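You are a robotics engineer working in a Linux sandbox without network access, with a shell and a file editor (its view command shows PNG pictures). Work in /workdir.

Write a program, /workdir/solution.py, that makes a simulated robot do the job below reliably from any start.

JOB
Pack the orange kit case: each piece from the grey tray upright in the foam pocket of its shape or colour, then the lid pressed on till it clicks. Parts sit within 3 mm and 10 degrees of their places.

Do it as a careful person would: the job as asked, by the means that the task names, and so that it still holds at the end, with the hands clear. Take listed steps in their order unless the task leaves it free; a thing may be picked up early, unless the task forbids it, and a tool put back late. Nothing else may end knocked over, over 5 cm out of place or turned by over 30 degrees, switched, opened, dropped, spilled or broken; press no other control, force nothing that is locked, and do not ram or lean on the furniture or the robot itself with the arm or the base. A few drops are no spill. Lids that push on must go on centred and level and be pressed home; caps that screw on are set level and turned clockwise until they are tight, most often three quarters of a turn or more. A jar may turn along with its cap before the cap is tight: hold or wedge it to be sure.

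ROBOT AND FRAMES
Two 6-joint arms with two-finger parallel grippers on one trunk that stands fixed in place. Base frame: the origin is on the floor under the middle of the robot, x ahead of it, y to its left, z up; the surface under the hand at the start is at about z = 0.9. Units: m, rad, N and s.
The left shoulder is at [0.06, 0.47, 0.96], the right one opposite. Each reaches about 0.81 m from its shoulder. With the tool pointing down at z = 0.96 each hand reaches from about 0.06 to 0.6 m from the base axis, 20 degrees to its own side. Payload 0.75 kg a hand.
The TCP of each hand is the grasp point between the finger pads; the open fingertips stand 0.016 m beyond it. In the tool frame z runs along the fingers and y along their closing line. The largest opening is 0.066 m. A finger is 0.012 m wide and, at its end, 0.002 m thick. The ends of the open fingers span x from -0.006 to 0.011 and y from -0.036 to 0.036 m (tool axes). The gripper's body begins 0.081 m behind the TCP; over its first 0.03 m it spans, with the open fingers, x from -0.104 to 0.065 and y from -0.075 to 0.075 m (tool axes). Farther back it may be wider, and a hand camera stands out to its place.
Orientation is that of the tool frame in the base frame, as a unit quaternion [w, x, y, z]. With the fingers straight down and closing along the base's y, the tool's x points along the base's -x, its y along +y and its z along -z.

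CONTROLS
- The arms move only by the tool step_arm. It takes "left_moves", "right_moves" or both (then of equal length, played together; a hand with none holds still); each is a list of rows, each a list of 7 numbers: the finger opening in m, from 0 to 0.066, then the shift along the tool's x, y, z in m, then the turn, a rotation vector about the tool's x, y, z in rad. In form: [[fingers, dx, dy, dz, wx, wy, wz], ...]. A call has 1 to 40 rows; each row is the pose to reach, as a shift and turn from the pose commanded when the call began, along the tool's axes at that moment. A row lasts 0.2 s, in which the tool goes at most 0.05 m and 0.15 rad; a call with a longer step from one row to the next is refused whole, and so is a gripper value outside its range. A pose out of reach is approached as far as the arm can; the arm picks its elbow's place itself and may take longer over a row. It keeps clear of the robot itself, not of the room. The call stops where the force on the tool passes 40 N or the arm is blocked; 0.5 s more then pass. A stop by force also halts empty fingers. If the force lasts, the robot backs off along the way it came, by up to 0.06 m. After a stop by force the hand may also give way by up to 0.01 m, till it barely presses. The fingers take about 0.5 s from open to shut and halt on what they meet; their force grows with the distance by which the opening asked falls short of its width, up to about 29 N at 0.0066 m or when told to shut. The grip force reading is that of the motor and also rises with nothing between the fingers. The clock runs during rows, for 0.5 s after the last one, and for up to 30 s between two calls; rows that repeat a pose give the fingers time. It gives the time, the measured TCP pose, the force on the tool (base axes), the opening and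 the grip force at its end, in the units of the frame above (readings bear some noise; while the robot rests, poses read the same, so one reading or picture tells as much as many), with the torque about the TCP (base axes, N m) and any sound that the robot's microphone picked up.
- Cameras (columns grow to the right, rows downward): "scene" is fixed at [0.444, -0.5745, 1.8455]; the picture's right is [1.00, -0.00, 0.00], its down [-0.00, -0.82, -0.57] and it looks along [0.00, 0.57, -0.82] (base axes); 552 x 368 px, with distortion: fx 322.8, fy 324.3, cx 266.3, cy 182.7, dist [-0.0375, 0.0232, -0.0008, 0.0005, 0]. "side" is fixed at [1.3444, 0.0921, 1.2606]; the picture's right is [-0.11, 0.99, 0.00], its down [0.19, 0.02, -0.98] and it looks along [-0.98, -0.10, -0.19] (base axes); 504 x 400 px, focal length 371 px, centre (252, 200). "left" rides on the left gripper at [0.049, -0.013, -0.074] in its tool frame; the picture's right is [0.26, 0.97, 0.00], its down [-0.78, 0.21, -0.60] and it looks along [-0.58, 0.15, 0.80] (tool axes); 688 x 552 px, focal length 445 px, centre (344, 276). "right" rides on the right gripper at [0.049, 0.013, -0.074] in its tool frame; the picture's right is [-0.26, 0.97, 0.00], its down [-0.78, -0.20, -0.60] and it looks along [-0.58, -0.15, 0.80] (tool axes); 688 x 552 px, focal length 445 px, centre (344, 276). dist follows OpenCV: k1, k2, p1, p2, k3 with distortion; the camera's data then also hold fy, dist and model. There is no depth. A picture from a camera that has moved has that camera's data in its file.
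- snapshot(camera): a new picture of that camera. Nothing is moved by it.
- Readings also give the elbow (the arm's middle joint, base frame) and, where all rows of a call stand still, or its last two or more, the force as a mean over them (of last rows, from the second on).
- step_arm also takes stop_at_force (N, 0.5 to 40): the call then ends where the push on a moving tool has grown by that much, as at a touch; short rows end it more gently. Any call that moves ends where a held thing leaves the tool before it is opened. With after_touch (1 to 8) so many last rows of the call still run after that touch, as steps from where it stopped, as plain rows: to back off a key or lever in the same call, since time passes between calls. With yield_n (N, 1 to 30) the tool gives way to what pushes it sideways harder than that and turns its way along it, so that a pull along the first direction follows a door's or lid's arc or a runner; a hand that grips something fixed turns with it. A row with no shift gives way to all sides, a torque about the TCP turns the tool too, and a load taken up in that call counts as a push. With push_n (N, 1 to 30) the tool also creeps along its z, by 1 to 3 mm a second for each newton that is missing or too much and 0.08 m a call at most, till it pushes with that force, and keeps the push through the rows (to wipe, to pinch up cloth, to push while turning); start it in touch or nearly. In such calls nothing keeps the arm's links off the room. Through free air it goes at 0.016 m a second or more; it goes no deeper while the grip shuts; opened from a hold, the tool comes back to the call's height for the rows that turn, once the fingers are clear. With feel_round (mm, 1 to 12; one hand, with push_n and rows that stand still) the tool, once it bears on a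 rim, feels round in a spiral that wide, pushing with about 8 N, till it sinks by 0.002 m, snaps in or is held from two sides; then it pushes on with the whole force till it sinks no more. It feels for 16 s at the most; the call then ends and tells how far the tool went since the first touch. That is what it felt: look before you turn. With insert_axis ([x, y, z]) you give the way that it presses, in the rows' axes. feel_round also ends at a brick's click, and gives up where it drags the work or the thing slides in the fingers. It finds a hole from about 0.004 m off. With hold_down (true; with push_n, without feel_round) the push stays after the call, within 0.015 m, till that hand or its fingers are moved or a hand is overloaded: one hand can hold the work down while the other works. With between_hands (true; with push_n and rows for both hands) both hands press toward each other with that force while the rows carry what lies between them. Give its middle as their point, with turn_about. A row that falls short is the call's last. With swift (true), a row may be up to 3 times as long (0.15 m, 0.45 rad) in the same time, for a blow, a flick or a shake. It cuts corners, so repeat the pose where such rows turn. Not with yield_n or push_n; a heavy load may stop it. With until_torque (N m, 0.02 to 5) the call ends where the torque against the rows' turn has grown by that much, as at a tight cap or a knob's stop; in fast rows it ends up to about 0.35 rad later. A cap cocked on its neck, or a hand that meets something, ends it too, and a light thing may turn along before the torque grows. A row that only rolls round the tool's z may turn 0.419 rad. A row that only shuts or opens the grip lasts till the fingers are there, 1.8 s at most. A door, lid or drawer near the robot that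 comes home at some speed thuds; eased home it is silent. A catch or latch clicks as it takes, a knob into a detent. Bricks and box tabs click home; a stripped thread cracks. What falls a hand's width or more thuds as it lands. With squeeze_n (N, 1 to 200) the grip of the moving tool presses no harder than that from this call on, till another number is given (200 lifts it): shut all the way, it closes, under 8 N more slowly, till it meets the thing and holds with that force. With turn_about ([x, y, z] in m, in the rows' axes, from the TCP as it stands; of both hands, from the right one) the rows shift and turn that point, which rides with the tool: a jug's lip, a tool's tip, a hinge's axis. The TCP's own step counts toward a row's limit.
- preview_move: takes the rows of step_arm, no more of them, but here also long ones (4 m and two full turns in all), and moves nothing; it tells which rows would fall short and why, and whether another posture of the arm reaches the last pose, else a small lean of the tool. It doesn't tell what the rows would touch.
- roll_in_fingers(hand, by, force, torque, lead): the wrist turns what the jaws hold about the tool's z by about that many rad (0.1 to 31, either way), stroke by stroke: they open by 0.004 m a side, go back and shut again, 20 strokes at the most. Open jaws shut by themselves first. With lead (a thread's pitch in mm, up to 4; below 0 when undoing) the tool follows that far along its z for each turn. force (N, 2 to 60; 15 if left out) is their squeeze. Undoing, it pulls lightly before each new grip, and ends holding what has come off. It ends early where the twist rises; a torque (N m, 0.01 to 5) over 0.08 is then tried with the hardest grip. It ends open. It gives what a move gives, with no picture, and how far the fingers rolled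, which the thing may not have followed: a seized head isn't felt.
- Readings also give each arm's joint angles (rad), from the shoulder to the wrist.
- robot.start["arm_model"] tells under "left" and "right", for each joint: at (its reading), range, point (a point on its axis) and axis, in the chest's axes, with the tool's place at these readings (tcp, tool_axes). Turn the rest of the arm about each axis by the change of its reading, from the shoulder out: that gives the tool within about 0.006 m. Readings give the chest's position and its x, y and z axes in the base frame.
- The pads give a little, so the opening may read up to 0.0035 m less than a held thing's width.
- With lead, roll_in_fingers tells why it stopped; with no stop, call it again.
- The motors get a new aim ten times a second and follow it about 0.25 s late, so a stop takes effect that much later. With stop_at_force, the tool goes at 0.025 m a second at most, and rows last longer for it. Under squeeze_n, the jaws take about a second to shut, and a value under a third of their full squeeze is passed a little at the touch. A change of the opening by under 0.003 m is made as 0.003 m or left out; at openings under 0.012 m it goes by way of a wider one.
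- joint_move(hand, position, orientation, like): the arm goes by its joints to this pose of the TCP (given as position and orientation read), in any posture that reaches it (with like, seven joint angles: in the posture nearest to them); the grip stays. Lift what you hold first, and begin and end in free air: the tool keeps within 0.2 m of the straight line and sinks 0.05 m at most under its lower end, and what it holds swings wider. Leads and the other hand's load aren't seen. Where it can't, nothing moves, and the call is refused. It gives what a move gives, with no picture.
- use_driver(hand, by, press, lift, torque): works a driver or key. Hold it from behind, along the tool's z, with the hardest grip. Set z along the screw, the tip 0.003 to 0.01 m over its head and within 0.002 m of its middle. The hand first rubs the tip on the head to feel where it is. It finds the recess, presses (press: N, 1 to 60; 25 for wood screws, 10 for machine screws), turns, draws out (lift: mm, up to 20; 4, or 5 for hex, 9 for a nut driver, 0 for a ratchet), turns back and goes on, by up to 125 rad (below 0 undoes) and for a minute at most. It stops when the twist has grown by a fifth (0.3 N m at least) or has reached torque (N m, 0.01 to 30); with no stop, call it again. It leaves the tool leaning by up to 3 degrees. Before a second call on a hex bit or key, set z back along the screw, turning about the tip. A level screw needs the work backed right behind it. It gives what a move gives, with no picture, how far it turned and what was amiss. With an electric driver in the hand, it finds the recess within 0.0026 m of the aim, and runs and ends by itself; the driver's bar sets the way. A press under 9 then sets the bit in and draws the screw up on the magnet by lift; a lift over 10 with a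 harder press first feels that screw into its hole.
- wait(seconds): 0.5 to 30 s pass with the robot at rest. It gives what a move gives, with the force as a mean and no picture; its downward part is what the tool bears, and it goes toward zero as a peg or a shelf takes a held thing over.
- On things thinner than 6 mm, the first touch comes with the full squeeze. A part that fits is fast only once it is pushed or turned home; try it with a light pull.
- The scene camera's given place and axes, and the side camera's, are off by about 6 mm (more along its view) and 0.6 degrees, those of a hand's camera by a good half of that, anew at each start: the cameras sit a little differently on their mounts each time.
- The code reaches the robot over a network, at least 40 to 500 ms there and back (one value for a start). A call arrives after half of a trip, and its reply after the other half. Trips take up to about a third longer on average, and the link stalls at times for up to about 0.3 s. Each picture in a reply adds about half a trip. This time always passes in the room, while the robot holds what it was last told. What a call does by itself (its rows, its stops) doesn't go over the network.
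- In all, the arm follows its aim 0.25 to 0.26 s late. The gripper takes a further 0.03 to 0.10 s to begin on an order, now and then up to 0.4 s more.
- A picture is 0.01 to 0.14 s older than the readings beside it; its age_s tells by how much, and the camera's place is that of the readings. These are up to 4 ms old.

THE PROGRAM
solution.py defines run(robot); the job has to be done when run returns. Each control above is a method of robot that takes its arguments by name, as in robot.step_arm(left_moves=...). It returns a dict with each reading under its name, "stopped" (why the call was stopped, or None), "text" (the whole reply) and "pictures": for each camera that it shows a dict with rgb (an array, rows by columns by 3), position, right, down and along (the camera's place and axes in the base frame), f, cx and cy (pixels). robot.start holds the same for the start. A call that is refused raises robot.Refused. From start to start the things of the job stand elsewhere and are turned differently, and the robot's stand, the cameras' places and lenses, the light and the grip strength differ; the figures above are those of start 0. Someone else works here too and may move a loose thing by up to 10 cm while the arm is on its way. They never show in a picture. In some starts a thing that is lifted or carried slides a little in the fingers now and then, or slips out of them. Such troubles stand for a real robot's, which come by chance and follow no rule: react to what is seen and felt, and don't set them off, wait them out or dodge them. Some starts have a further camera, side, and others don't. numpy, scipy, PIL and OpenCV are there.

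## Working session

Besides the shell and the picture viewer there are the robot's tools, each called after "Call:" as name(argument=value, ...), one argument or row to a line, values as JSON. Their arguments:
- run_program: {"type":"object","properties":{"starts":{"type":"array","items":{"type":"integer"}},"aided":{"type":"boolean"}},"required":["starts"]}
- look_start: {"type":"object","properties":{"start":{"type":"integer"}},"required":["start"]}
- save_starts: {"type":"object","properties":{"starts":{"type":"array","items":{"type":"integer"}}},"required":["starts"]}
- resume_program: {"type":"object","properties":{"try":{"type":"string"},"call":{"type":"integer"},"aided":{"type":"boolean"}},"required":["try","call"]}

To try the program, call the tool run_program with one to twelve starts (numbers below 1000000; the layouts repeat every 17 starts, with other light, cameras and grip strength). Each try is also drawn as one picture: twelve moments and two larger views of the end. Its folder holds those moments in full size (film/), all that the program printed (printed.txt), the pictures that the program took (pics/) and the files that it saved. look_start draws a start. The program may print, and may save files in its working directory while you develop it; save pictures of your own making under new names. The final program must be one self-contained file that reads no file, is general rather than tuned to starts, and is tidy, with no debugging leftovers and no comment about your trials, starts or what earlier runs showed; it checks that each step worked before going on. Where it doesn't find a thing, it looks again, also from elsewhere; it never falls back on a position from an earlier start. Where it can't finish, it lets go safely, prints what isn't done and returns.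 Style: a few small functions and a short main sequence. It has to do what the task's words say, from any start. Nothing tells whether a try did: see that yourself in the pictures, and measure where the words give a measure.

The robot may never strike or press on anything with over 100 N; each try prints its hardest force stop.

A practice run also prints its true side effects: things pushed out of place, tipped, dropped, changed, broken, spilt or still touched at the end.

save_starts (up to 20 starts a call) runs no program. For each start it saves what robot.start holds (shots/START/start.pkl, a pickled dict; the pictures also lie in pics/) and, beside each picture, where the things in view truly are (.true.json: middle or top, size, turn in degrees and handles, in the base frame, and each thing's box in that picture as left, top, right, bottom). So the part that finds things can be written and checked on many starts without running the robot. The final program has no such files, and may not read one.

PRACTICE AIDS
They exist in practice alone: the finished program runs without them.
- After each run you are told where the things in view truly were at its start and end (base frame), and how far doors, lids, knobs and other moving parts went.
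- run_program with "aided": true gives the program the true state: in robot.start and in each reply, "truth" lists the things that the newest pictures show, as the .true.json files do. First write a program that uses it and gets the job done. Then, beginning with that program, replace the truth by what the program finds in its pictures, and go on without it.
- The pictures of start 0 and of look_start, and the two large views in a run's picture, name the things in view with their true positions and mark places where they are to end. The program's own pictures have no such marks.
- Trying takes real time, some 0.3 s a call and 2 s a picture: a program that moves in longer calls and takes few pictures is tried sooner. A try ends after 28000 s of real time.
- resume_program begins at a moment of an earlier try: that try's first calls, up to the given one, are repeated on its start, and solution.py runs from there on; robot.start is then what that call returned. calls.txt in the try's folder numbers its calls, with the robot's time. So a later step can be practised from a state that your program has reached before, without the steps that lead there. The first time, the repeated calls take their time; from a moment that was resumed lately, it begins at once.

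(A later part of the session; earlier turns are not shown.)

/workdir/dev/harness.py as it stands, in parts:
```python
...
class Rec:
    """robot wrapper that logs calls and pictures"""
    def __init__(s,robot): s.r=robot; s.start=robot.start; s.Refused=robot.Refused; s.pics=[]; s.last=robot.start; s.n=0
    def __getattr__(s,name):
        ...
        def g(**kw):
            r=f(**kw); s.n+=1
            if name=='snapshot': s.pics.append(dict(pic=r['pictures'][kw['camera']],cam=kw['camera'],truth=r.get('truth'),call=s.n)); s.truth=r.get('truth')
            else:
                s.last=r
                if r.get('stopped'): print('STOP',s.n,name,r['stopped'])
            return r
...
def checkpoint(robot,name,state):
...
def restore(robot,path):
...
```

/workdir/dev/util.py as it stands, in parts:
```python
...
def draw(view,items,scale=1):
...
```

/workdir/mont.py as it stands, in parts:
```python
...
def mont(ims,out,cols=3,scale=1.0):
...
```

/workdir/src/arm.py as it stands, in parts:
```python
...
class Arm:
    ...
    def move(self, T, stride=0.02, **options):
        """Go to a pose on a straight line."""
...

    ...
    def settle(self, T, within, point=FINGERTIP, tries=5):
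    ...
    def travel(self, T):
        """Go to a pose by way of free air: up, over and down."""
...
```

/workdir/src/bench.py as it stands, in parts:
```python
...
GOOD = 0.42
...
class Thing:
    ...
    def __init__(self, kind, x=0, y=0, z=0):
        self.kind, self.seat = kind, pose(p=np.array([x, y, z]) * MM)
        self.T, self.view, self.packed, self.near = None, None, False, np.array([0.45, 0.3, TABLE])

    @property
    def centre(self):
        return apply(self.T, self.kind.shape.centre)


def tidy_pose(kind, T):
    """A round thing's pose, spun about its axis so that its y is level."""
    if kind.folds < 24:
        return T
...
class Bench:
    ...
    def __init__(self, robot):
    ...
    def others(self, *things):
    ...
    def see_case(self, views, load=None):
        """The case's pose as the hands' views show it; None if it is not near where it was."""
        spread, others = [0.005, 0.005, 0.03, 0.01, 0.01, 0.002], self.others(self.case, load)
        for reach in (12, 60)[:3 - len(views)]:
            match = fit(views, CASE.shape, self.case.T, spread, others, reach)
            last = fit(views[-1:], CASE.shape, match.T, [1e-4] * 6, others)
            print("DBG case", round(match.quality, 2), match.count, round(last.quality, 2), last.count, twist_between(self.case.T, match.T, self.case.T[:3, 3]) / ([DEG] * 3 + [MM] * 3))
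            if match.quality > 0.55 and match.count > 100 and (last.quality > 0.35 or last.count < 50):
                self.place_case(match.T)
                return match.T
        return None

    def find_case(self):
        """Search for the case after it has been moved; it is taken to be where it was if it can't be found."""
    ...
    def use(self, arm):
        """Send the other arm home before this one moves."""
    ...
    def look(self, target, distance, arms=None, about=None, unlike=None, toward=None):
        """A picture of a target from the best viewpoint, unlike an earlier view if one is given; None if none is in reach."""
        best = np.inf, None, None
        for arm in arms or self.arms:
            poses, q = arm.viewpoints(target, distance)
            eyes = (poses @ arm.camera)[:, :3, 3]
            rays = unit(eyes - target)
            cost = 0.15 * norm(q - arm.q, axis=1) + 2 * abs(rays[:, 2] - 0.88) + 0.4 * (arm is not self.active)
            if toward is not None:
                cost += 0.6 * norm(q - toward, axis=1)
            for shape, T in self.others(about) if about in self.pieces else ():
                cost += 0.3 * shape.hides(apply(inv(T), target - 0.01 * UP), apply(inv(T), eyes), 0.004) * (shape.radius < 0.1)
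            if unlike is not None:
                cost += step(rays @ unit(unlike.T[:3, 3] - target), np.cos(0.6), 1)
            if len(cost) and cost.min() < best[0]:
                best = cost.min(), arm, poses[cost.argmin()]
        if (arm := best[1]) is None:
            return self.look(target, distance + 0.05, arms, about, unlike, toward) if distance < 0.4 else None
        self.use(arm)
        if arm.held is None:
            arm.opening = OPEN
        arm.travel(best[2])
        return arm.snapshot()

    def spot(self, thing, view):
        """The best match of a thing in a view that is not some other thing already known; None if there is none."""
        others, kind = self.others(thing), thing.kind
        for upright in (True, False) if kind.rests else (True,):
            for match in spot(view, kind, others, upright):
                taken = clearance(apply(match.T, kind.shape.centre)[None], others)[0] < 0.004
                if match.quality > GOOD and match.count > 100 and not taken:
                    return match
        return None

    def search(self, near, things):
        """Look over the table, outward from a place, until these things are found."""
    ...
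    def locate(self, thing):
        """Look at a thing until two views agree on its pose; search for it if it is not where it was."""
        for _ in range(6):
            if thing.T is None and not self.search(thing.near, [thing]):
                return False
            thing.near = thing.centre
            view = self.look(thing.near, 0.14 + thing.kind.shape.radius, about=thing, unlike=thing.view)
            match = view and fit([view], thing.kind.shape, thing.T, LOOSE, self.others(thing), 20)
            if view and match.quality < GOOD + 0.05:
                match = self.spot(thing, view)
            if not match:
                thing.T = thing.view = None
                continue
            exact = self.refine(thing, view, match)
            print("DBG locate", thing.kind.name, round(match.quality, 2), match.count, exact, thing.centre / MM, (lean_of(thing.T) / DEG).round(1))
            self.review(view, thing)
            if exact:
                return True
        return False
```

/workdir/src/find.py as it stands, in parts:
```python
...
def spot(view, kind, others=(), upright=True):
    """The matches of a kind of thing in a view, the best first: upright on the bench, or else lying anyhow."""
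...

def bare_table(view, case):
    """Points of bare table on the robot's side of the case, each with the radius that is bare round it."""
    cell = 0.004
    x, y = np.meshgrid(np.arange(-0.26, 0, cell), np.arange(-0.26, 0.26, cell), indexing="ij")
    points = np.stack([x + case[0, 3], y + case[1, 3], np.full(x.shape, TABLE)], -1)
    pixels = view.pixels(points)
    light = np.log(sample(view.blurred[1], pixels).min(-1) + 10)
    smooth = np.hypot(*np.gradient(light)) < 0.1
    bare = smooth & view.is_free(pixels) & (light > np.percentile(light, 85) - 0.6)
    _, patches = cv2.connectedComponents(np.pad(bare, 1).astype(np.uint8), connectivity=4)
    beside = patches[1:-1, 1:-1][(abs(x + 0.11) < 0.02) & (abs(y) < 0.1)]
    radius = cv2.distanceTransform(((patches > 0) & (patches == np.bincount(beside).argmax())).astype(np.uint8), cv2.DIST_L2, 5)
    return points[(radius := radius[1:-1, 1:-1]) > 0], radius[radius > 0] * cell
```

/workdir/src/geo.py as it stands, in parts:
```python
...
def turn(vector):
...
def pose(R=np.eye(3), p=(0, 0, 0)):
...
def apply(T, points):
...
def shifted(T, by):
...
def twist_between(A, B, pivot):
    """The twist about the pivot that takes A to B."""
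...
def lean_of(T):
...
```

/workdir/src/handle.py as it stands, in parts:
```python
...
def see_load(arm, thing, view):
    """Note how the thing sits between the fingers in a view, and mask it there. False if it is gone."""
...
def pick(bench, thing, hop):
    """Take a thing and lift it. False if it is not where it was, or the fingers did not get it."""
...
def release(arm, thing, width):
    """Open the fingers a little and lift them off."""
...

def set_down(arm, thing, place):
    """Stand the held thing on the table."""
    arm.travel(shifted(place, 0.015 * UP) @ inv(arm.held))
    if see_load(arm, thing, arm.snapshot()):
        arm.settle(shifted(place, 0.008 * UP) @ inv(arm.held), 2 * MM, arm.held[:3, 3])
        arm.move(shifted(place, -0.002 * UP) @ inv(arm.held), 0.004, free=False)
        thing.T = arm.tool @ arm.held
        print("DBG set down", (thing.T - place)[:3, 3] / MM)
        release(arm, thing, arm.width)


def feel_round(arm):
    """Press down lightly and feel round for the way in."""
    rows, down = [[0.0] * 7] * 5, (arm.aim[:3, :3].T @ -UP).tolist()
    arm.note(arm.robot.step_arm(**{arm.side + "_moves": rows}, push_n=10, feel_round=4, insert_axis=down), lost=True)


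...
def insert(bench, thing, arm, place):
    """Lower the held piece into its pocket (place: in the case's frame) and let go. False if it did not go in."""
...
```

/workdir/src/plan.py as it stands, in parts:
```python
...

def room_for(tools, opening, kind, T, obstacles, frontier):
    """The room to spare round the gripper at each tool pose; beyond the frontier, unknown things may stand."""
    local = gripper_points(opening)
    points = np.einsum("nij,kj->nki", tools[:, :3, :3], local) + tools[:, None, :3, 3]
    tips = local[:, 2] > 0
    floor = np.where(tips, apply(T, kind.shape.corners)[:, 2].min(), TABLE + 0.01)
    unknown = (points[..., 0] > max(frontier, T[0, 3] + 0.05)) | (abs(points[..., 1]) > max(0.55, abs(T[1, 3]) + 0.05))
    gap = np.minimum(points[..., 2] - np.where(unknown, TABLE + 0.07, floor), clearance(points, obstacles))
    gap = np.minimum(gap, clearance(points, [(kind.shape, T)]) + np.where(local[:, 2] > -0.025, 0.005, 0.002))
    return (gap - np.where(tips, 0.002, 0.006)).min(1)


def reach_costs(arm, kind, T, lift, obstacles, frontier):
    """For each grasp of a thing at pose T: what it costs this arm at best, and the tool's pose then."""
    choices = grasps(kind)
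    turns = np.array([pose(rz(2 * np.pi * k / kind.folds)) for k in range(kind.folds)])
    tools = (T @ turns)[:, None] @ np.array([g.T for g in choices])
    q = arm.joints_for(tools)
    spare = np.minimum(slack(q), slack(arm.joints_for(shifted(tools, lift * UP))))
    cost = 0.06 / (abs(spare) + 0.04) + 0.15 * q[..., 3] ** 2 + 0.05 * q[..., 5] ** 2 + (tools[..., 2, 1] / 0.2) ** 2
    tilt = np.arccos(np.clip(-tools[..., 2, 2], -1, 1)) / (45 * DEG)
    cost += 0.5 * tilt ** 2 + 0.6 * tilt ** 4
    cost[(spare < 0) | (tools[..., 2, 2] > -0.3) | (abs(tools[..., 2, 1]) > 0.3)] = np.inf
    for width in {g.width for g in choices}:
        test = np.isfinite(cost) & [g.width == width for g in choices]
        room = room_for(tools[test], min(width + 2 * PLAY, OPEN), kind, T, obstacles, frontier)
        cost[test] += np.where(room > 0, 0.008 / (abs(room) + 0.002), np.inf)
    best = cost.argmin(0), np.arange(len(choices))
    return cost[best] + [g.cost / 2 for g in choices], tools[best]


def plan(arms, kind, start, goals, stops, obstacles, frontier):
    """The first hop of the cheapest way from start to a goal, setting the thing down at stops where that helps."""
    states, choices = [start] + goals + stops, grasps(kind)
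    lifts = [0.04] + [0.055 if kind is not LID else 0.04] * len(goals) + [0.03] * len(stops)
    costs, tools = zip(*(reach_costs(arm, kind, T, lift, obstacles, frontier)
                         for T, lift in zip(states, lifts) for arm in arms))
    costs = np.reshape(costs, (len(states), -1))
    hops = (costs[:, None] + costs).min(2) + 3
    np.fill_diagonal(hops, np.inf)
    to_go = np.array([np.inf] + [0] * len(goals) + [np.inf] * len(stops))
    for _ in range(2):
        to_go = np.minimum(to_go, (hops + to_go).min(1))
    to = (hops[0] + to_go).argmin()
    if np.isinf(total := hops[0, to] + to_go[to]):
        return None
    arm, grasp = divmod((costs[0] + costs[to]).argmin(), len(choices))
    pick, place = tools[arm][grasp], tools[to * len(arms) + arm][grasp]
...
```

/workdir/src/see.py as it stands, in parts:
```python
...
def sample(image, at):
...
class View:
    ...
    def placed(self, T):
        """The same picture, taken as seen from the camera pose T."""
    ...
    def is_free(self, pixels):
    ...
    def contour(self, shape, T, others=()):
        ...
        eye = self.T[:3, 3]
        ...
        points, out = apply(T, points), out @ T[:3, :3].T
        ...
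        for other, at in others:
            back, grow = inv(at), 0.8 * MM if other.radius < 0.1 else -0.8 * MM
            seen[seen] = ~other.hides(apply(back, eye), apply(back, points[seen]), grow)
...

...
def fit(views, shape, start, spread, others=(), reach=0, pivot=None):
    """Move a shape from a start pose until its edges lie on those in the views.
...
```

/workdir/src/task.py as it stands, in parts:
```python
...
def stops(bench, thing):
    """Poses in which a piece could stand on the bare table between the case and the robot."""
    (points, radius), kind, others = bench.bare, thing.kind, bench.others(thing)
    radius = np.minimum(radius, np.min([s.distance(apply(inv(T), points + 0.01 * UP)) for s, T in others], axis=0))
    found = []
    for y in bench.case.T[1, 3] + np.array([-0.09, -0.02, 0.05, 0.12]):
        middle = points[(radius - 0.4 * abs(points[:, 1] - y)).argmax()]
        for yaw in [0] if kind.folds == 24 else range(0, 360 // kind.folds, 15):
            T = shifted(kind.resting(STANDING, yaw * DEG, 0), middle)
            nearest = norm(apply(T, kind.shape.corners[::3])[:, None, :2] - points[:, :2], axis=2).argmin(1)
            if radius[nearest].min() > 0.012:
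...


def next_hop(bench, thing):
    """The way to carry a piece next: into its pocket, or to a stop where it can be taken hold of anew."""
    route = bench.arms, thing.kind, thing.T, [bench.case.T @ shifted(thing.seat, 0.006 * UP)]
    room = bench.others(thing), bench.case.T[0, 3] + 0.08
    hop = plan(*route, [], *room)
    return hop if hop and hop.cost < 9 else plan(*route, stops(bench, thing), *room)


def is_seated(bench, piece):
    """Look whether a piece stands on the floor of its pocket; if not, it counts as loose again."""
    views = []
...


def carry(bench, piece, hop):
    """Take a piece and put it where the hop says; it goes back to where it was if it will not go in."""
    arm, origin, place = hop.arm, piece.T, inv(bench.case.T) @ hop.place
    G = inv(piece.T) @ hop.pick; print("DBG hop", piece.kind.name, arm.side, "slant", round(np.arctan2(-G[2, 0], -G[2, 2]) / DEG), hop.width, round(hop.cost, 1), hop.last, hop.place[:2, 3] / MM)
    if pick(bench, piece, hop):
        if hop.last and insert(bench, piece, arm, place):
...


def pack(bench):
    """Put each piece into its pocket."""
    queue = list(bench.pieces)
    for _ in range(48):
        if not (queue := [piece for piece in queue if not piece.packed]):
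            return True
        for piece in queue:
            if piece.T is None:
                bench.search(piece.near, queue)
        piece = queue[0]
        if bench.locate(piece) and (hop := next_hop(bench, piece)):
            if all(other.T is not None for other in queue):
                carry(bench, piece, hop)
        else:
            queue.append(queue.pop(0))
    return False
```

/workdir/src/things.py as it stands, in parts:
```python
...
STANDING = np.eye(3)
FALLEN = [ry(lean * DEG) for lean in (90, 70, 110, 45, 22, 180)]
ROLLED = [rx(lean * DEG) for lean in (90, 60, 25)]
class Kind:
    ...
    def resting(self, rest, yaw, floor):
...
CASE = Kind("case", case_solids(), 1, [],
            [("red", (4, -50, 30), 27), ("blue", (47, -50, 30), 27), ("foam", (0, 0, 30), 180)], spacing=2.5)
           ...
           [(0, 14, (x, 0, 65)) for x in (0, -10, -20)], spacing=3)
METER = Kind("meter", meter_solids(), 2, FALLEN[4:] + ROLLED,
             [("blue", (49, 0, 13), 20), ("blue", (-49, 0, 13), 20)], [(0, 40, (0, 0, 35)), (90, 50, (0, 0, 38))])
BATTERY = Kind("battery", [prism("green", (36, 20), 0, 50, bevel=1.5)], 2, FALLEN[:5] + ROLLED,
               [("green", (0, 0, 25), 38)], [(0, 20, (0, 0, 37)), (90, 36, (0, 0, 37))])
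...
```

View /workdir/v/a.png

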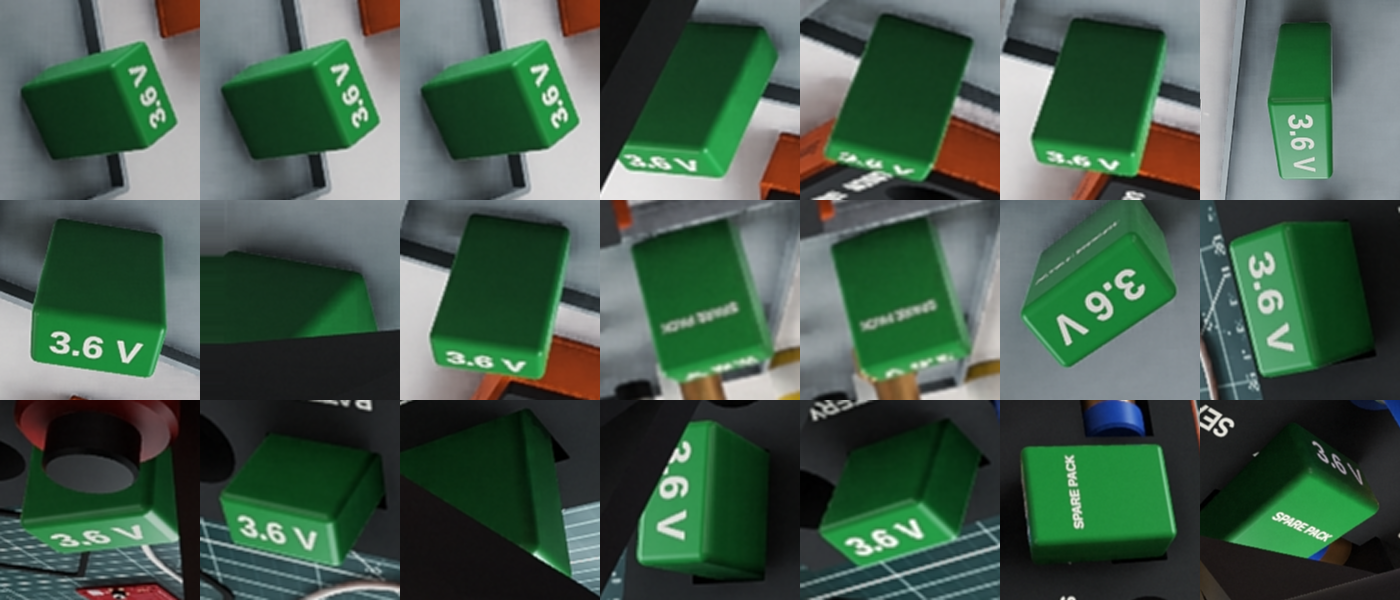

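```bash
cd /workdir; python - <<'E'
p='src/things.py'; s=open(p).read()
s=s.replace("FALLEN[4:] + ROLLED","ROLLED + FALLEN[4:]").replace("FALLEN[:5] + ROLLED","ROLLED + FALLEN[:5]")
open(p,'w').write(s)
p='src/find.py'; s=open(p).read()
s=s.replace("def bare_table(",'''def lettered_end_up(view, T):
    """A fallen battery's pose with its lettered end as its top; None if the view shows neither end."""
    face = np.array([[(x, y, 50) for x in range(-13, 14)] for y in range(-5, 6)]) * MM
    poses = [T, T @ pose(rx(np.pi), 50 * MM * UP)]
    for facing, other in (poses, poses[::-1]):
        pixels = view.pixels(apply(facing, face))
        if apply(inv(facing), view.T[:3, 3])[2] - 50 * MM > 0.35 * norm(view.T[:3, 3] - T[:3, 3]) and view.is_free(pixels).all():
            dull, bright = np.percentile(sample(view.blurred[1], pixels)[..., 0], [20, 90])
            return facing if bright - dull > 18 + 0.2 * dull else other
    return None


def bare_table(''')
open(p,'w').write(s)
p='src/bench.py'; s=open(p).read()
s=s.replace("match.quality > 0.55 and match.count > 100 and (last.quality > 0.35 or","match.quality > 0.47 and match.count > 100 and (last.quality > 0.3 or")
s=s.replace('''        for _ in range(6):
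            if thing.T is None and not self.search(thing.near''','''        righted = False
        for _ in range(7):
            if thing.T is None and not self.search(thing.near''')
s=s.replace('''                match = self.spot(thing, view)
            if not match:''','''                match, righted = self.spot(thing, view), False
            if not match:''')
s=s.replace('''            if exact:
                return True
''','''            fallen = thing.kind is BATTERY and lean_of(thing.T) > 45 * DEG
            if fallen and (T := lettered_end_up(view, thing.T)) is not None:
                thing.T, righted = T, True
            if exact and (righted or not fallen):
                return True
''')
open(p,'w').write(s)
p='src/task.py'; s=open(p).read()
a=s.index("def is_seated("); b=s.index("def carry(")
s=s[:a]+'''def check_seats(bench, pieces):
    """Look from two sides whether these pieces stand on their pockets' floors; those that don't count as loose."""
    views = []
    for _ in range(4):
        middle, distance = np.mean([p.centre for p in pieces], axis=0), 0.2 if len(pieces) == 1 else 0.27
        view = bench.look(middle, distance, about=pieces[0], unlike=views[0] if views else None)
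        if (seen := view and bench.see_case([view])) is None:
            views = []
            bench.find_case()
        elif len(views := views + [view.placed(inv(seen) @ view.T)]) == 2:
            break
    views = [view.placed(bench.case.T @ view.T) for view in views]
    for piece in pieces:
        match = fit(views, piece.kind.shape, piece.T, [0.04, 0.04, 0.03, 0.001, 0.001, 0.005], bench.others(piece), 12)
        print("DBG seated", piece.kind.name, round(match.quality, 2), match.count, twist_between(piece.T, match.T, piece.T[:3, 3]) / ([DEG] * 3 + [MM] * 3))
        if match.quality > 0.38 and norm((match.T - piece.T)[:3, 3]) < 3 * MM and lean_of(match.T) < 5 * DEG:
            continue
        if len(pieces) > 1:
            check_seats(bench, [piece])
        else:
            piece.near, piece.T, piece.packed = piece.centre, None, False


'''+s[b:]
s=s.replace("            is_seated(bench, piece)\n","            check_seats(bench, [piece])\n")
s=s.replace('''        for yaw in [0] if kind.folds == 24 else range(0, 360 // kind.folds, 15):
            T = shifted(kind.resting(STANDING, yaw * DEG, 0), middle)
''','''        for T in ways:
            T = shifted(T, middle - apply(T, kind.shape.centre) * [1, 1, 0])
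''')
s=s.replace('''    found = []
    for y in bench''','''    found, ways = [], [kind.resting(STANDING, yaw * DEG, 0) for yaw in range(0, 360 // kind.folds, 15)]
    if lean_of(thing.T) > 45 * DEG:
        ways += [kind.resting(kind.rests[0], yaw * DEG, 0) for yaw in range(0, 360, 45)]
    for y in bench''')
s=s.replace("could stand on the bare","could rest on the bare")
s=s.replace('''        if not (queue := [piece for piece in queue if not piece.packed]):
            return True
''','''        if all(piece.packed for piece in bench.pieces):
            check_seats(bench, bench.pieces)
        if not (queue := [piece for piece in queue + bench.pieces if not piece.packed]):
            return True
        queue = list(dict.fromkeys(queue))
''').replace("queue = list(bench.pieces)","queue = []")
open(p,'w').write(s)
E
cat > solution.py <<'E'
import sys; sys.path.insert(0,'/workdir/dev')
from harness import *
from task import *
def run(robot):
    robot=Rec(robot); t0=time.time(); b=restore(robot,'015_start0/ck_packed.pkl')
    try:
        print(pack(b))
    except Exception: traceback.print_exc(file=sys.stdout)
    b.use(None); checkpoint(robot,'packed',b); print(time.time()-t0)
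E
```

```text
(no output)
```

Call:
resume_program(
  try="015_start0",
  call=309,
  aided=true,
)

```text
start 0: the program ran to its end; ended at 2636 s after 1257 calls; force stops 0; side effects: none; picture: runs/016_start0/film.png
truly, at the start (base frame, m): trial meter middle [0.52, 0.402, 0.927], turned -90.0 degrees; spare battery pack middle [0.423, 0.212, 0.929], turned 16.0 degrees; sealant bottle middle [0.364, 0.484, 0.926], turned 164.0 degrees; pipe union middle [0.488, 0.303, 0.927], turned 18.0 degrees; pipe union middle [0.425, 0.36, 0.927], turned 96.0 degrees; hot line transmitter middle [0.523, 0.246, 0.93], turned 139.0 degrees; cold line transmitter middle [0.461, 0.458, 0.93], turned 98.0 degrees; radio module middle [0.43, 0.41, 0.93], turned 149.0 degrees; orange case lid middle [0.541, -0.264, 0.938], turned 63.0 degrees; kit goods tray middle [0.475, 0.332, 0.905], turned -90.0 degrees; flash button middle [0.627, -0.543, 0.943], slid to -0.0 (shut 0.0, open 0.002); orange kit case middle [0.515, 0.02, 0.915], turned -90.0 degrees; programmer lid middle [0.7, -0.5, 0.959], turned to -0.0 degrees (shut 0.0, open 105.0)
truly, at the end (base frame, m): trial meter middle [0.551, 0.06, 0.933], turned -92.0 degrees; spare battery pack middle [0.534, -0.028, 0.94], turned 88.0 degrees; sealant bottle middle [0.549, -0.08, 0.936], turned 118.0 degrees; pipe union middle [0.486, 0.103, 0.933], turned -12.0 degrees; pipe union middle [0.483, 0.055, 0.933], turned -164.0 degrees; hot line transmitter middle [0.483, 0.01, 0.936], turned 122.0 degrees; cold line transmitter middle [0.481, -0.033, 0.936], turned 10.0 degrees; radio module middle [0.48, -0.076, 0.936], turned -2.0 degrees; orange case lid middle [0.541, -0.264, 0.938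], turned 63.0 degrees; kit goods tray middle [0.475, 0.332, 0.905], turned -90.0 degrees; flash button middle [0.627, -0.543, 0.943], slid to -0.0 (shut 0.0, open 0.002)
truly, parts that move: flash button slides from 0 (shut) to 2 (open) mm: -0 at the start, -0 to -0 on the way, -0 at the end; programmer lid turns from 0 (shut) to 105 (open) degrees: -0 at the start, -0 to -0 on the way, -0 at the end; back nuts drawer slides from 0 (shut) to 105 (open) mm: 0 at the start, 0 to 0 on the way, 0 at the end; spacers drawer slides from 0 (shut) to 105 (open) mm: 0 at the start, 0 to 0 on the way, 0 at the end; spare drawer slides from 0 (shut) to 105 (open) mm: 0 at the start, 0 to 0 on the way, 0 at the end; brass union nut turns from 0 (shut) to 360 (open) degrees: 0 at the start, 0 to 0 on the way, 0 at the end; meter power button slides from 0 (shut) to 1 (open) mm: -0 at the start, -0 to -0 on the way, -0 at the end; board test button slides from 0 (shut) to 0 (open) mm: -0 at the start, -0 to -0 on the way, -0 at the end
0.6]
DBG case 0.57 329 0.57 329 [ 0.1  0.   0.1  0.   0.2 -0.7]
DBG case 0.62 293 0.62 293 [ 0.1  0.  -0.   0.2 -0.4 -0.7]
DBG seated sealant 0.57 503 [ 0.9 -2.  -0.7 -2.  -1.1  4.2]
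DBG found sealant [550.2 -82.9 938.7] 1 0.6 251
DBG locate sealant 0.66 277 True [552.1 -81.5 936. ] 0.0
DBG hop sealant right slant 25 0.029 9.3 True [553.3 -81.7]
DBG approach 0.47 238 [-0.   0.  -0.1  0.8 -0.1  0.3]
DBG pick miss [ 0.   1.2 -0. ]
DBG grip 0.0274 0.029 29.1 [ 1.2  2.  -0.4]
DBG held sealant 0.47 226 [ 0.1 -1.4 -0.3 -1.1 -1.   0.5]
DBG held sealant 0.48 229 [ 0.4 -2.8 -0.6  1.4  0.3 -1.4]
DBG case 0.63 511 0.63 511 [ 0.1 -0.1 -0.   0.2  1.  -0.6]
DBG held sealant 0.42 227 [-0.   0.1 -0.  -0.1  0.   0.1]
DBG case 0.6 669 0.6 156 [ 0.   0.  -0.1 -0.1 -0.4 -0.6]
DBG foot [-0.2 -0.3  4.7] [ 0.2  0.2 -0.1] [-5.4 -2.9 -2.1]
DBG foot [-1.   2.4 -4.7] [ 0.1 -0.2 -0.2] [4.2 2.5 0.8]
DBG foot [-1.   2.4 -4.7] [ 0.1 -0.2 -0.2] [4.2 2.5 0.8]
DBG foot [ -1.5   1.6 -14.3] [-0.1  0.  -0.3] [4.1 4.3 0.6]
DBG case 0.56 393 0.56 393 [ 0.2 -0.3  0.  -0.5  0.2 -1.6]
DBG case 0.55 411 0.55 411 [ 0.2 -0.2  0.   0.5 -0.1 -1.3]
DBG seated sealant 0.62 510 [ 1.6 -1.   0.1 -1.7 -1.6  4.4]
DBG found sealant [551.8 -83.6 940.2] 1 0.63 257
DBG locate sealant 0.57 253 True [552.3 -81.5 934.6] 0.0
DBG found battery [539.  -29.8 938.5] 91 0.79 180
DBG locate battery 0.58 149 True [539.2 -30.3 939.5] 90.4
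DBG found battery [538.3 -28.1 935.5] 93 0.78 140
DBG locate battery 0.53 130 True [539.1 -30.4 939.4] 89.9
DBG locate sealant 0.68 276 True [551.1 -80.9 937.6] 0.0
DBG hop sealant right slant 25 0.029 7.8 True [553.1 -81.2]
DBG approach 0.45 242 [-0.1  0.   0.   1.5 -0.4 -1.4]
DBG pick miss [2.7 1.9 4.1]
DBG grip 0.0274 0.029 28.9 [ 1.1  0.4 -0.4]
DBG held sealant 0.49 225 [-0.3  0.   0.4 -2.2 -1.2  1.8]
DBG held sealant 0.5 227 [-0.  -0.5 -0.1  0.2 -0.  -0.2]
DBG case 0.63 563 0.63 563 [ 0.  -0.1  0.1  0.2  0.1 -0.6]
DBG held sealant 0.44 225 [-0.   0.7 -0.1 -0.2  0.   0.2]
DBG case 0.59 717 0.55 153 [-0.   0.  -0.  -0.1 -0.3 -0.5]
DBG foot [-0.2  0.8  4.4] [-0.  -0.1 -0.1] [3.  3.1 1. ]
DBG foot [-1.5  0.5 -5. ] [ 0.3 -0.3  0.2] [3.  1.5 0.5]
DBG foot [-1.5  0.5 -5. ] [ 0.3 -0.3  0.2] [3.  1.5 0.5]
DBG foot [ -0.5   1.5 -13.6] [ 0.  -0.5 -0.1] [-0.3  0.4  0.4]
DBG case 0.66 281 0.66 281 [ 0.1  0.   0.1 -0.2 -0.  -0.6]
DBG case 0.61 286 0.62 286 [ 0.1  0.  -0.  -0.2  0.2 -0.7]
DBG seated sealant 0.57 506 [ 1.  -2.2  0.1 -1.  -1.6  4.3]
False
CK packed call 1566 t 2636.3
2550.549602508545
```

```bash
cd /workdir; head -24 runs/016_start0/printed.txt | cut -c1-150; grep -c hop runs/016_start0/printed.txt; grep "seated" runs/016_start0/printed.txt | cut -c1-100 | sed -n '9,20p'; cat > dev/u9.py <<'E'
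from harness import *
from task import *
class R: pass
r=R(); b=restore(r,'016_start0/ck_packed.pkl')
def load(b,f):
    d=json.load(open(f[:-4]+'.json')); d['rgb']=cv2.imread(f)[...,::-1].copy(); a=b.arms['right' in f]
    class Q:
        def snapshot(s,camera): return dict(pictures={camera:d})
    a.robot=Q(); a.width=.066; return a.snapshot()
if __name__=='__main__':
  fs=sorted(glob.glob('../runs/016_start0/pics/*t.png'),key=lambda f:int(f.split('/')[-1].split('_')[0]))[-2:]
  ims=[]; p=b.pieces[2]; p.T=b.case.T@p.seat; p.packed=True
  for f in fs:
    v=load(b,f); seen=b.see_case([v]); v=v.placed(b.case.T@inv(seen)@v.T)
    m=fit([v],p.kind.shape,p.T,[.04,.04,.03,.001,.001,.005],b.others(p),12); print(m.quality,twist_between(p.T,m.T,p.T[:3,3])/([DEG]*3+[MM]*3))
    for T in (p.T,m.T):
        im=draw(v,[(p.kind.shape,T),(CASE.shape,b.case.T)],3); c=(v.pixels(p.centre)*3).astype(int); ims.append(im[max(c[1]-220,0):c[1]+220,c[0]-190:c[0]+190])
  mont(ims,'../v/a.png',4,1)
E
cd dev; python u9.py
```

```text
DBG case 0.61 813 0.61 813 [ 0.1 -0.1  0.2 -2.1  1.6 -0.2]
DBG case 0.64 797 0.64 797 [ 0.1 -0.1 -0.   0.3 -0.7 -0.4]
DBG seated meter 0.57 701 [ 0.  -0.9  0.1 -0.9 -0.6  0.7]
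DBG seated battery 0.41 208 [ -0.7   1.1  -0.    0.5  -0.1 -12.5]
DBG case 0.54 358 0.54 358 [-0.1 -0.1  0.1 -0.8 -0.2 -0.9]
DBG case 0.56 365 0.56 365 [-0.  -0.2 -0.1  0.7  0.1 -0.5]
DBG seated battery 0.14 268 [ 0.5 -0.1  0.5  0.2  0.5  3.5]
DBG seated sealant 0.57 511 [ 0.3 -2.7  0.4 -2.3 -0.2  4.5]
DBG case 0.46 460 0.46 460 [ 0.1 -0.3 -0.  -0.2  0.  -0.8]
DBG case 0.46 460 0.46 460 [ 0.1 -0.3 -0.  -0.2  0.  -0.8]
DBG found case [521.2  16.9 915.3] 0 0.5 1098
DBG locate case 0.48 1142 True [521.3  16.8 915.2] 0.0
DBG case 0.59 754 0.59 754 [ 0.  -0.2  0.  -0.7  0.2 -0.7]
DBG case 0.59 756 0.59 756 [ 0.  -0.1  0.   0.  -0.1 -0.5]
DBG seated sealant 0.61 522 [ 1.   0.4 -0.2 -0.2 -1.9  4.2]
DBG seated hot transmitter 0.6 363 [ 0.7  0.4  0.6  0.7 -0.7  1.8]
DBG seated cold transmitter 0.65 356 [-0.3  1.3  0.5 -0.2 -1.6  0.9]
DBG seated radio 0.87 228 [-0.2 -0.7 -0.2  2.1 -0.5 -1.5]
DBG seated union 0.25 388 [-4.1 -0.2  0.1 -1.7 -0.3  5.9]
DBG case 0.6 841 0.6 841 [-0.1 -0.1 -0.1  0.9  0.3  0.1]
DBG case 0.57 852 0.57 852 [-0.1 -0.1  0.  -0.4  0.2  0.3]
DBG seated union 0.1 200 [-1.1  0.2  0.1 -0.3 -0.   0.1]
DBG seated union 0.46 40 [ 2.   1.5  0.1 -0.6  0.8  0.2]
DBG found battery [546.1 -23.7 935.9] 91 0.72 140
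41
DBG seated union 0.25 388 [-4.1 -0.2  0.1 -1.7 -0.3  5.9]
DBG seated union 0.1 200 [-1.1  0.2  0.1 -0.3 -0.   0.1]
DBG seated union 0.46 40 [ 2.   1.5  0.1 -0.6  0.8  0.2]
DBG seated sealant 0.62 524 [ 1.   0.5  1.1  1.3 -1.8  4. ]
DBG seated sealant 0.61 510 [ 1.6 -0.9 -0.1 -0.2 -1.5  4.3]
DBG seated union 0.5 200 [-0.3  0.3  0.1 -0.9 -0.7 -0.1]
DBG seated sealant 0.58 506 [ 1.1 -2.   1.3 -1.8 -1.7  3.6]
DBG seated sealant 0.59 503 [ 1.  -1.9  0.8 -1.9 -2.   4. ]
DBG seated sealant 0.59 506 [ 0.9 -1.7  1.3 -1.9 -1.7  4.2]
DBG seated sealant 0.59 503 [ 0.9 -2.   0.4 -2.3 -1.   3.9]
DBG seated sealant 0.58 502 [ 1.  -2.  -0.4 -1.1 -0.8  3.9]
DBG seated sealant 0.58 503 [ 1.  -1.9  0.5 -2.3 -1.1  4. ]
DBG case 0.65 284 0.65 284 [ 0.1  0.   0.   0.2 -0.2 -0.6]
0.5617550706597245 [ 1.  -2.2  0.  -0.5 -1.3  3.8]
DBG case 0.61 287 0.61 287 [ 0.1  0.  -0.  -0.2  0.2 -0.7]
0.5841277486278541 [ 1.1 -2.2  0.  -0.8 -1.5  3.9]
```

View /workdir/v/a.png

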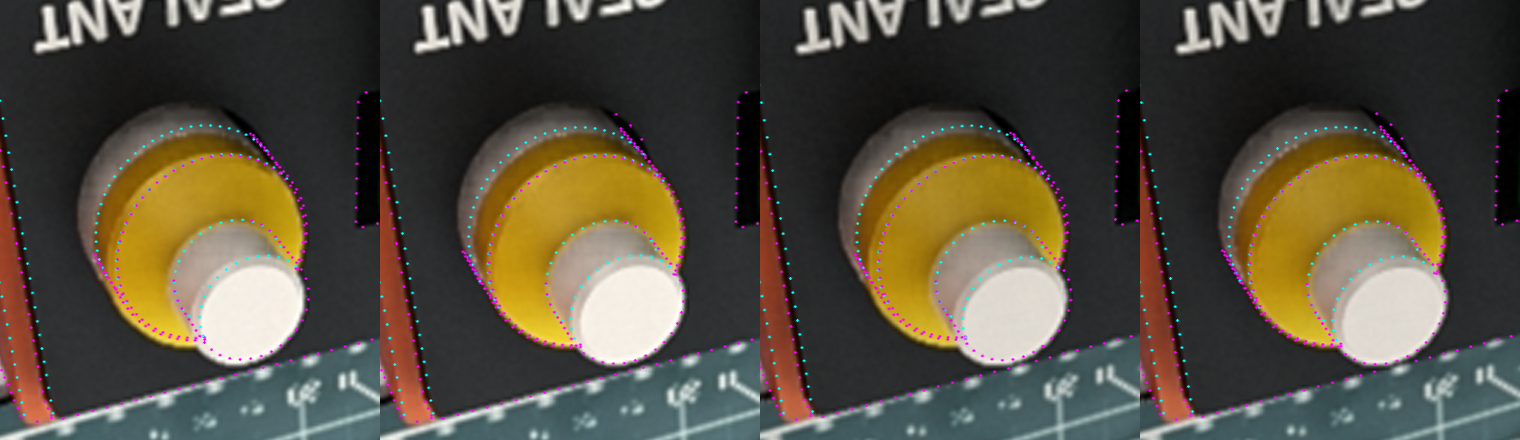

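```bash
cd /workdir; python - <<'E'
p='src/see.py'; s=open(p).read()
s=s.replace("0.8 * MM if other.radius < 0.1","2 * MM if other.radius < 0.1")
open(p,'w').write(s)
p='src/plan.py'; s=open(p).read()
s=s.replace("def reach_costs(arm, kind, T, lift, obstacles, frontier):","def reach_costs(arm, kind, T, lift, obstacles, frontier, leeway):")
s=s.replace("kind, T, obstacles, frontier)\n        cost[test]","kind, T, obstacles, frontier) + leeway\n        cost[test]")
s=s.replace("def plan(arms, kind, start, goals, stops, obstacles, frontier):","def plan(arms, kind, start, goals, stops, obstacles, frontier, leeway=0):")
s=s.replace("reach_costs(arm, kind, T, lift, obstacles, frontier)\n","reach_costs(arm, kind, T, lift, obstacles, frontier, leeway)\n")
open(p,'w').write(s)
p='src/bench.py'; s=open(p).read()
s=s.replace("        self.T, self.view, self.packed, self.near = None, None, False, np.array([0.45, 0.3, TABLE])\n","        self.T, self.view, self.near = None, None, np.array([0.45, 0.3, TABLE])\n        self.packed, self.setbacks = False, 0\n")
open(p,'w').write(s)
p='src/task.py'; s=open(p).read()
a=s.index("def check_seats("); b=s.index("    for piece in pieces:\n        match")
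s=s[:a]+'''def check_seats(bench, pieces):
    """Look from two sides whether these pieces stand on their pockets' floors; those that don't count as loose."""
    sights, view = [], None
    for _ in range(4):
        middle, distance = np.mean([p.centre for p in pieces], axis=0), 0.2 if len(pieces) == 1 else 0.27
        view = bench.look(middle, distance, about=pieces[0], unlike=view)
        if (seen := view and bench.see_case([view])) is None:
            sights = []
            bench.find_case()
        elif len(sights := sights + [(view, seen)]) == 2:
            break
    views = [view.placed(bench.case.T @ inv(seen) @ view.T) for view, seen in sights]
'''+s[b:]
s=s.replace('''        if match.quality > 0.38 and norm((match.T - piece.T)[:3, 3]) < 3 * MM and lean_of(match.T) < 5 * DEG:
''','''        off = abs(match.T - piece.T)[:3, 3].max()
        if match.quality > 0.33 and off < (3 + min(piece.setbacks, 2)) * MM and lean_of(match.T) < 6 * DEG:
''')
s=s.replace("            piece.near, piece.T, piece.packed = piece.centre, None, False\n","            piece.near, piece.T, piece.packed, piece.setbacks = piece.centre, None, False, piece.setbacks + 1\n")
s=s.replace("bench.case.T[0, 3] + 0.08\n","bench.case.T[0, 3] + 0.08, min(thing.setbacks, 3) * 2.5 * MM\n")
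a=s.index("def pack(")
s=s[:a]+'''def pack(bench):
    """Put each piece into its pocket; one that gives trouble waits till the others have had their turn."""
    for _ in range(36):
        if all(piece.packed for piece in bench.pieces):
            check_seats(bench, bench.pieces)
        loose = sorted((p for p in bench.pieces if not p.packed and p.setbacks < 7), key=lambda p: p.setbacks)
        if not loose:
            break
        if missing := [piece for piece in loose if piece.T is None]:
            bench.search(missing[0].near, missing)
        piece = loose[0]
        if not (bench.locate(piece) and (hop := next_hop(bench, piece)) and carry(bench, piece, hop)):
            piece.setbacks += 1
    return all(piece.packed for piece in bench.pieces)
'''
a=s.index("    if pick(bench, piece, hop):"); b=s.index("def pack(")
s=s[:a]+'''    if not pick(bench, piece, hop):
        return False
    if hop.last and insert(bench, piece, arm, place):
        check_seats(bench, [piece])
        return True
    return arm.held is not None and set_down(arm, piece, origin if hop.last else hop.place) and not hop.last


'''+s[b:]
s=s.replace('''"""Take a piece and put it where the hop says; it goes back to where it was if it will not go in."""''','''"""Take a piece and put it where the hop says. False if that failed; if it would not go in, it is put back."""''')
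open(p,'w').write(s)
p='src/handle.py'; s=open(p).read()
a=s.index("def set_down("); b=s.index("def feel_round(")
s=s[:a]+'''def set_down(arm, thing, place):
    """Put the held thing down on the table. False if it was lost on the way."""
    arm.travel(shifted(place, 0.015 * UP) @ inv(arm.held))
    if not see_load(arm, thing, arm.snapshot()):
        return False
    arm.settle(shifted(place, 0.008 * UP) @ inv(arm.held), 2 * MM, arm.held[:3, 3])
    arm.move(shifted(place, -0.002 * UP) @ inv(arm.held), 0.004, free=False)
    thing.T = arm.tool @ arm.held
    print("DBG set down", (thing.T - place)[:3, 3] / MM)
    release(arm, thing, arm.width)
    return True


'''+s[b:]
open(p,'w').write(s)
p='dev/harness.py'; s=open(p).read()
s=s.replace("def __init__(s,robot):","def __init__(s,robot,budget=1500):").replace("s.n=0\n","s.n=0; s.end=time.time()+budget\n")
s=s.replace("            r=f(**kw); s.n+=1","            if time.time()>s.end: s.end+=1e5; raise TimeoutError('budget')\n            r=f(**kw); s.n+=1")
s=s.replace("s.pics.append(dict(pic=r['pictures'][kw['camera']],cam=kw['camera'],truth=r.get('truth'),call=s.n)); ","")
open(p,'w').write(s)
E
cat > solution.py <<'E'
import sys; sys.path.insert(0,'/workdir/dev')
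from harness import *
from task import *
def run(robot):
    robot=Rec(robot,330); t0=time.time(); b=restore(robot,'015_start0/ck_packed.pkl')
    for t in b.pieces+[b.lid,b.case]: t.setbacks=0
    try:
        print(pack(b))
    except Exception: traceback.print_exc(file=sys.stdout)
    b.use(None); checkpoint(robot,'packed',b); print(time.time()-t0)
E
```

```text
(no output)
```

Call:
resume_program(
  try="015_start0",
  call=309,
  aided=true,
)

```text
start 0: the program ran to its end; ended at 869 s after 138 calls; force stops 0; side effects: none; picture: runs/017_start0/film.png
truly, at the start (base frame, m): trial meter middle [0.52, 0.402, 0.927], turned -90.0 degrees; spare battery pack middle [0.423, 0.212, 0.929], turned 16.0 degrees; sealant bottle middle [0.364, 0.484, 0.926], turned 164.0 degrees; pipe union middle [0.488, 0.303, 0.927], turned 18.0 degrees; pipe union middle [0.425, 0.36, 0.927], turned 96.0 degrees; hot line transmitter middle [0.523, 0.246, 0.93], turned 139.0 degrees; cold line transmitter middle [0.461, 0.458, 0.93], turned 98.0 degrees; radio module middle [0.43, 0.41, 0.93], turned 149.0 degrees; orange case lid middle [0.541, -0.264, 0.938], turned 63.0 degrees; kit goods tray middle [0.475, 0.332, 0.905], turned -90.0 degrees; flash button middle [0.627, -0.543, 0.943], slid to -0.0 (shut 0.0, open 0.002); orange kit case middle [0.515, 0.02, 0.915], turned -90.0 degrees; programmer lid middle [0.7, -0.5, 0.959], turned to -0.0 degrees (shut 0.0, open 105.0)
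truly, at the end (base frame, m): trial meter middle [0.552, 0.068, 0.933], turned -90.0 degrees; spare battery pack middle [0.538, -0.022, 0.94], turned 90.0 degrees; sealant bottle middle [0.553, -0.07, 0.936], turned 105.0 degrees; pipe union middle [0.485, 0.109, 0.933], turned -10.0 degrees; pipe union middle [0.485, 0.063, 0.933], turned -163.0 degrees; hot line transmitter middle [0.486, 0.016, 0.936], turned 125.0 degrees; cold line transmitter middle [0.486, -0.028, 0.936], turned 12.0 degrees; radio module middle [0.486, -0.07, 0.936], turned 0.0 degrees; orange case lid middle [0.541, -0.264, 0.938], turned 63.0 degrees; kit goods tray middle [0.475, 0.332, 0.905], turned -90.0 degrees; flash button middle [0.627, -0.543, 0.943], slid to -0.0 (shut 0.0, open 0.002)
truly, parts that move: flash button slides from 0 (shut) to 2 (open) mm: -0 at the start, -0 to -0 on the way, -0 at the end; programmer lid turns from 0 (shut) to 105 (open) degrees: -0 at the start, -0 to -0 on the way, -0 at the end; brass union nut turns from 0 (shut) to 360 (open) degrees: 0 at the start, 0 to 0 on the way, 0 at the end; meter power button slides from 0 (shut) to 1 (open) mm: -0 at the start, -0 to -0 on the way, -0 at the end
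se [544.9 -26.  937.7] 90.2
DBG found union [485.5  66.  935.8] 36 0.58 160
DBG locate union 0.52 199 True [482.2  62.7 940.9] 37.0
DBG hop union left slant 20 0.021 5.2 True [490.9  58.7]
DBG approach 0.55 212 [ 0.   0.1  0.3  0.1 -0.8 -1.5]
DBG pick miss [1.9 0.  5.8]
DBG grip 0.0197 0.021 28.9 [-1.2  0.9 -1. ]
DBG held union 0.54 160 [-0.1 -0.4  0.3  1.   0.3 -0.6]
DBG held union 0.54 159 [ 0.2  0.7  0.  -0.3  0.1  0.3]
DBG case 0.66 733 0.66 733 [-0.1 -0.  -0.  -0.4  1.4  0.1]
DBG held union 0.58 159 [ 0.  -0.2  0.2  0.1 -0.  -0.2]
DBG case 0.68 1025 0.69 317 [-0.   0.  -0.   0.   0.   0.2]
DBG foot [0.3 1.8 8.1] [-0.2 -0.5  0.2] [-2.6  3.  -2.8]
DBG foot [ 1.1  0.3 -6.3] [-0.3 -0.1 -0.3] [ 0.6 -0.6  0.7]
DBG foot [ 1.1  0.3 -6.3] [-0.3 -0.1 -0.3] [ 0.6 -0.6  0.7]
DBG foot [ -1.4   0.4 -16.9] [ 0.2 -0.1  0. ] [ 1.  -0.9  0. ]
DBG case 0.71 681 0.71 681 [ 0.   0.1 -0.1  0.5 -0.6  0.5]
DBG case 0.61 596 0.61 596 [ 0.1 -0.1  0.  -0.6  0.1 -0.6]
DBG seated union 0.46 200 [-0.3  1.  -0.  -0.7  0.7  0.1]
DBG locate battery 0.78 162 False [543.8 -24.5 938.8] 90.4
DBG locate battery 0.64 154 True [543.6 -24.4 939. ] 89.4
DBG locate battery 0.75 164 False [543.7 -24.6 938.5] 90.4
DBG locate battery 0.53 198 True [543.6 -24.5 938.8] 90.0
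DBG found battery [546.6 -22.5 934.7] 92 0.71 138
Traceback (most recent call last):
  File "solution.py", line 8, in run
    print(pack(b))
          ~~~~^^^
  File "/workdir/src/task.py", line 96, in pack
    if not (bench.locate(piece) and (hop := next_hop(bench, piece)) and carry(bench, piece, hop)):
            ~~~~~~~~~~~~^^^^^^^
  File "/workdir/src/bench.py", line 163, in locate
    view = self.look(thing.near, 0.14 + thing.kind.shape.radius, about=thing, unlike=thing.view)
  File "/workdir/src/bench.py", line 97, in look
    return self.look(target, distance + 0.05, arms, about, unlike, toward) if distance < 0.4 else None
           ~~~~~~~~~^^^^^^^^^^^^^^^^^^^^^^^^^^^^^^^^^^^^^^^^^^^^^^^^^^^^^^
  File "/workdir/src/bench.py", line 102, in look
    return arm.snapshot()
           ~~~~~~~~~~~~^^
  File "/workdir/src/arm.py", line 110, in snapshot
    view = View(self.robot.snapshot(camera=self.side)["pictures"][self.side])
                ~~~~~~~~~~~~~~~~~~~^^^^^^^^^^^^^^^^^^
  File "/workdir/dev/harness.py", line 8, in g
    if time.time()>s.end: s.end+=1e5; raise TimeoutError('budget')
                                      ^^^^^^^^^^^^^^^^^^^^^^^^^^^^
TimeoutError: budget
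CK packed call 447 t 868.9
335.80596923828125
```

```bash
cd /workdir; grep -v "DBG case\|DBG held\|DBG foot" runs/017_start0/printed.txt | cut -c1-130 | head -48
```

```text
DBG seated meter 0.62 579 [ 0.3 -0.8  0.3 -0.2  0.1 -0.3]
DBG seated battery 0.42 201 [  0.9   0.1   0.2  -0.5   0.2 -10.3]
DBG seated battery 0.23 250 [ 2.   3.   1.6 -1.4  1.2  4.2]
DBG seated sealant 0.56 390 [ 0.7 -0.1 -0.1 -0.1 -1.2  0.5]
DBG seated hot transmitter 0.58 353 [ 0.1  0.5  0.3  1.5 -1.1 -0.2]
DBG seated cold transmitter 0.57 354 [-0.5  0.7 -0.   0.8 -2.4 -0.4]
DBG seated radio 0.81 274 [ 0.1  0.1 -0.2  1.3 -1.1 -1.1]
DBG seated union 0.17 284 [-3.6 -0.8  0.2 -0.2  0.4  3.6]
DBG seated union 0.1 232 [ 1.3  1.4  0.  -1.5  0.8  2.4]
DBG seated union 0.45 135 [ 0.6  0.6 -0.1 -0.1  0.9 -0.6]
DBG found battery [545.4 -25.6 937.2] 90 0.7 132
DBG found union [481.6  63.3 937.2] 37 0.57 120
DBG locate battery 0.76 161 True [544.7 -25.8 938.4] 90.4
DBG found battery [550.2 -24.5 940.6] 30 0.49 116
DBG locate battery 0.7 190 False [543.2 -24.6 938.6] 91.1
DBG locate battery 0.62 142 True [543.5 -25.1 939.3] 89.7
DBG found battery [553.5 -26.4 945. ] 36 0.48 163
DBG locate battery 0.73 159 False [547.2 -27.5 937.1] 87.2
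DBG found battery [550.4 -24.1 940.1] 29 0.51 117
DBG locate union 0.48 194 True [482.4  61.5 939.6] 36.5
DBG gone battery 0.13 141
DBG hop union left slant 20 0.021 5.6 True [490.9  58.7]
DBG approach 0.52 211 [ 0.  -0.2  0.8 -0.1  0.3 -0.1]
DBG pick miss [ 3.  -2.8 11.8]
DBG found battery [546.  -24.8 937.8] 90 0.78 132
DBG locate battery 0.82 135 True [544.6 -25.1 938.9] 89.5
DBG locate battery 0.55 198 True [544.4 -25.2 938.4] 90.6
DBG found battery [544.1 -24.3 941. ] 26 0.52 146
DBG locate battery 0.69 198 True [543.6 -25.5 939.7] 89.2
DBG locate battery 0.62 154 True [543.4 -24.9 939. ] 90.8
DBG found battery [547.5 -23.2 935.2] 88 0.71 139
DBG locate battery 0.72 144 False [544.9 -26.  937.7] 90.2
DBG found union [485.5  66.  935.8] 36 0.58 160
DBG locate union 0.52 199 True [482.2  62.7 940.9] 37.0
DBG hop union left slant 20 0.021 5.2 True [490.9  58.7]
DBG approach 0.55 212 [ 0.   0.1  0.3  0.1 -0.8 -1.5]
DBG pick miss [1.9 0.  5.8]
DBG grip 0.0197 0.021 28.9 [-1.2  0.9 -1. ]
DBG seated union 0.46 200 [-0.3  1.  -0.  -0.7  0.7  0.1]
DBG locate battery 0.78 162 False [543.8 -24.5 938.8] 90.4
DBG locate battery 0.64 154 True [543.6 -24.4 939. ] 89.4
DBG locate battery 0.75 164 False [543.7 -24.6 938.5] 90.4
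DBG locate battery 0.53 198 True [543.6 -24.5 938.8] 90.0
DBG found battery [546.6 -22.5 934.7] 92 0.71 138
Traceback (most recent call last):
  File "solution.py", line 8, in run
    print(pack(b))
          ~~~~^^^
```

```bash
cd /workdir; python - <<'E'
p='src/bench.py'; s=open(p).read()
s=s.replace("match.quality > GOOD and match.count > 100 and not taken","match.quality > GOOD and match.count > 70 and not taken")
s=s.replace("""            for shape, T in self.others(about) if""","""            if about and about.may_be_reversed:
                cost -= 5 * abs(rays @ about.T[:3, 2])
            for shape, T in self.others(about) if""")
s=s.replace('''        return apply(self.T, self.kind.shape.centre)
''','''        return apply(self.T, self.kind.shape.centre)

    @property
    def may_be_reversed(self):
        return self.kind is BATTERY and lean_of(self.T) > 45 * DEG
''')
s=s.replace('''            fallen = thing.kind is BATTERY and lean_of(thing.T) > 45 * DEG
            if fallen and (T''','''            if thing.may_be_reversed and (T''').replace("(righted or not fallen)","(righted or not thing.may_be_reversed)")
s=s.replace('''            if not match:
                thing.T = thing.view = None
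''','''            if not match:
                print("DBG not there", thing.kind.name)
                thing.T = thing.view = None
''')
open(p,'w').write(s)
p='src/find.py'; s=open(p).read()
s=s.replace("> 0.35 * norm(view.T[:3, 3] - T[:3, 3]) and view.is_free(pixels).all():","> 0.3 * norm(view.T[:3, 3] - T[:3, 3]) and view.is_free(pixels).all():")
s=s.replace("            return facing if bright","            print('DBG letters', dull, bright)\n            return facing if bright".replace("'",'"'))
open(p,'w').write(s)
E
cat > solution.py <<'E'
import sys; sys.path.insert(0,'/workdir/dev')
from harness import *
from task import *
def run(robot):
    robot=Rec(robot,300); t0=time.time(); b=restore(robot,'015_start0/ck_packed.pkl')
    for t in b.pieces+[b.lid,b.case]: t.setbacks=0
    try:
        print(pack(b))
    except Exception: traceback.print_exc(file=sys.stdout)
    b.use(None); checkpoint(robot,'packed',b); print(time.time()-t0)
E
```

```text
(no output)
```

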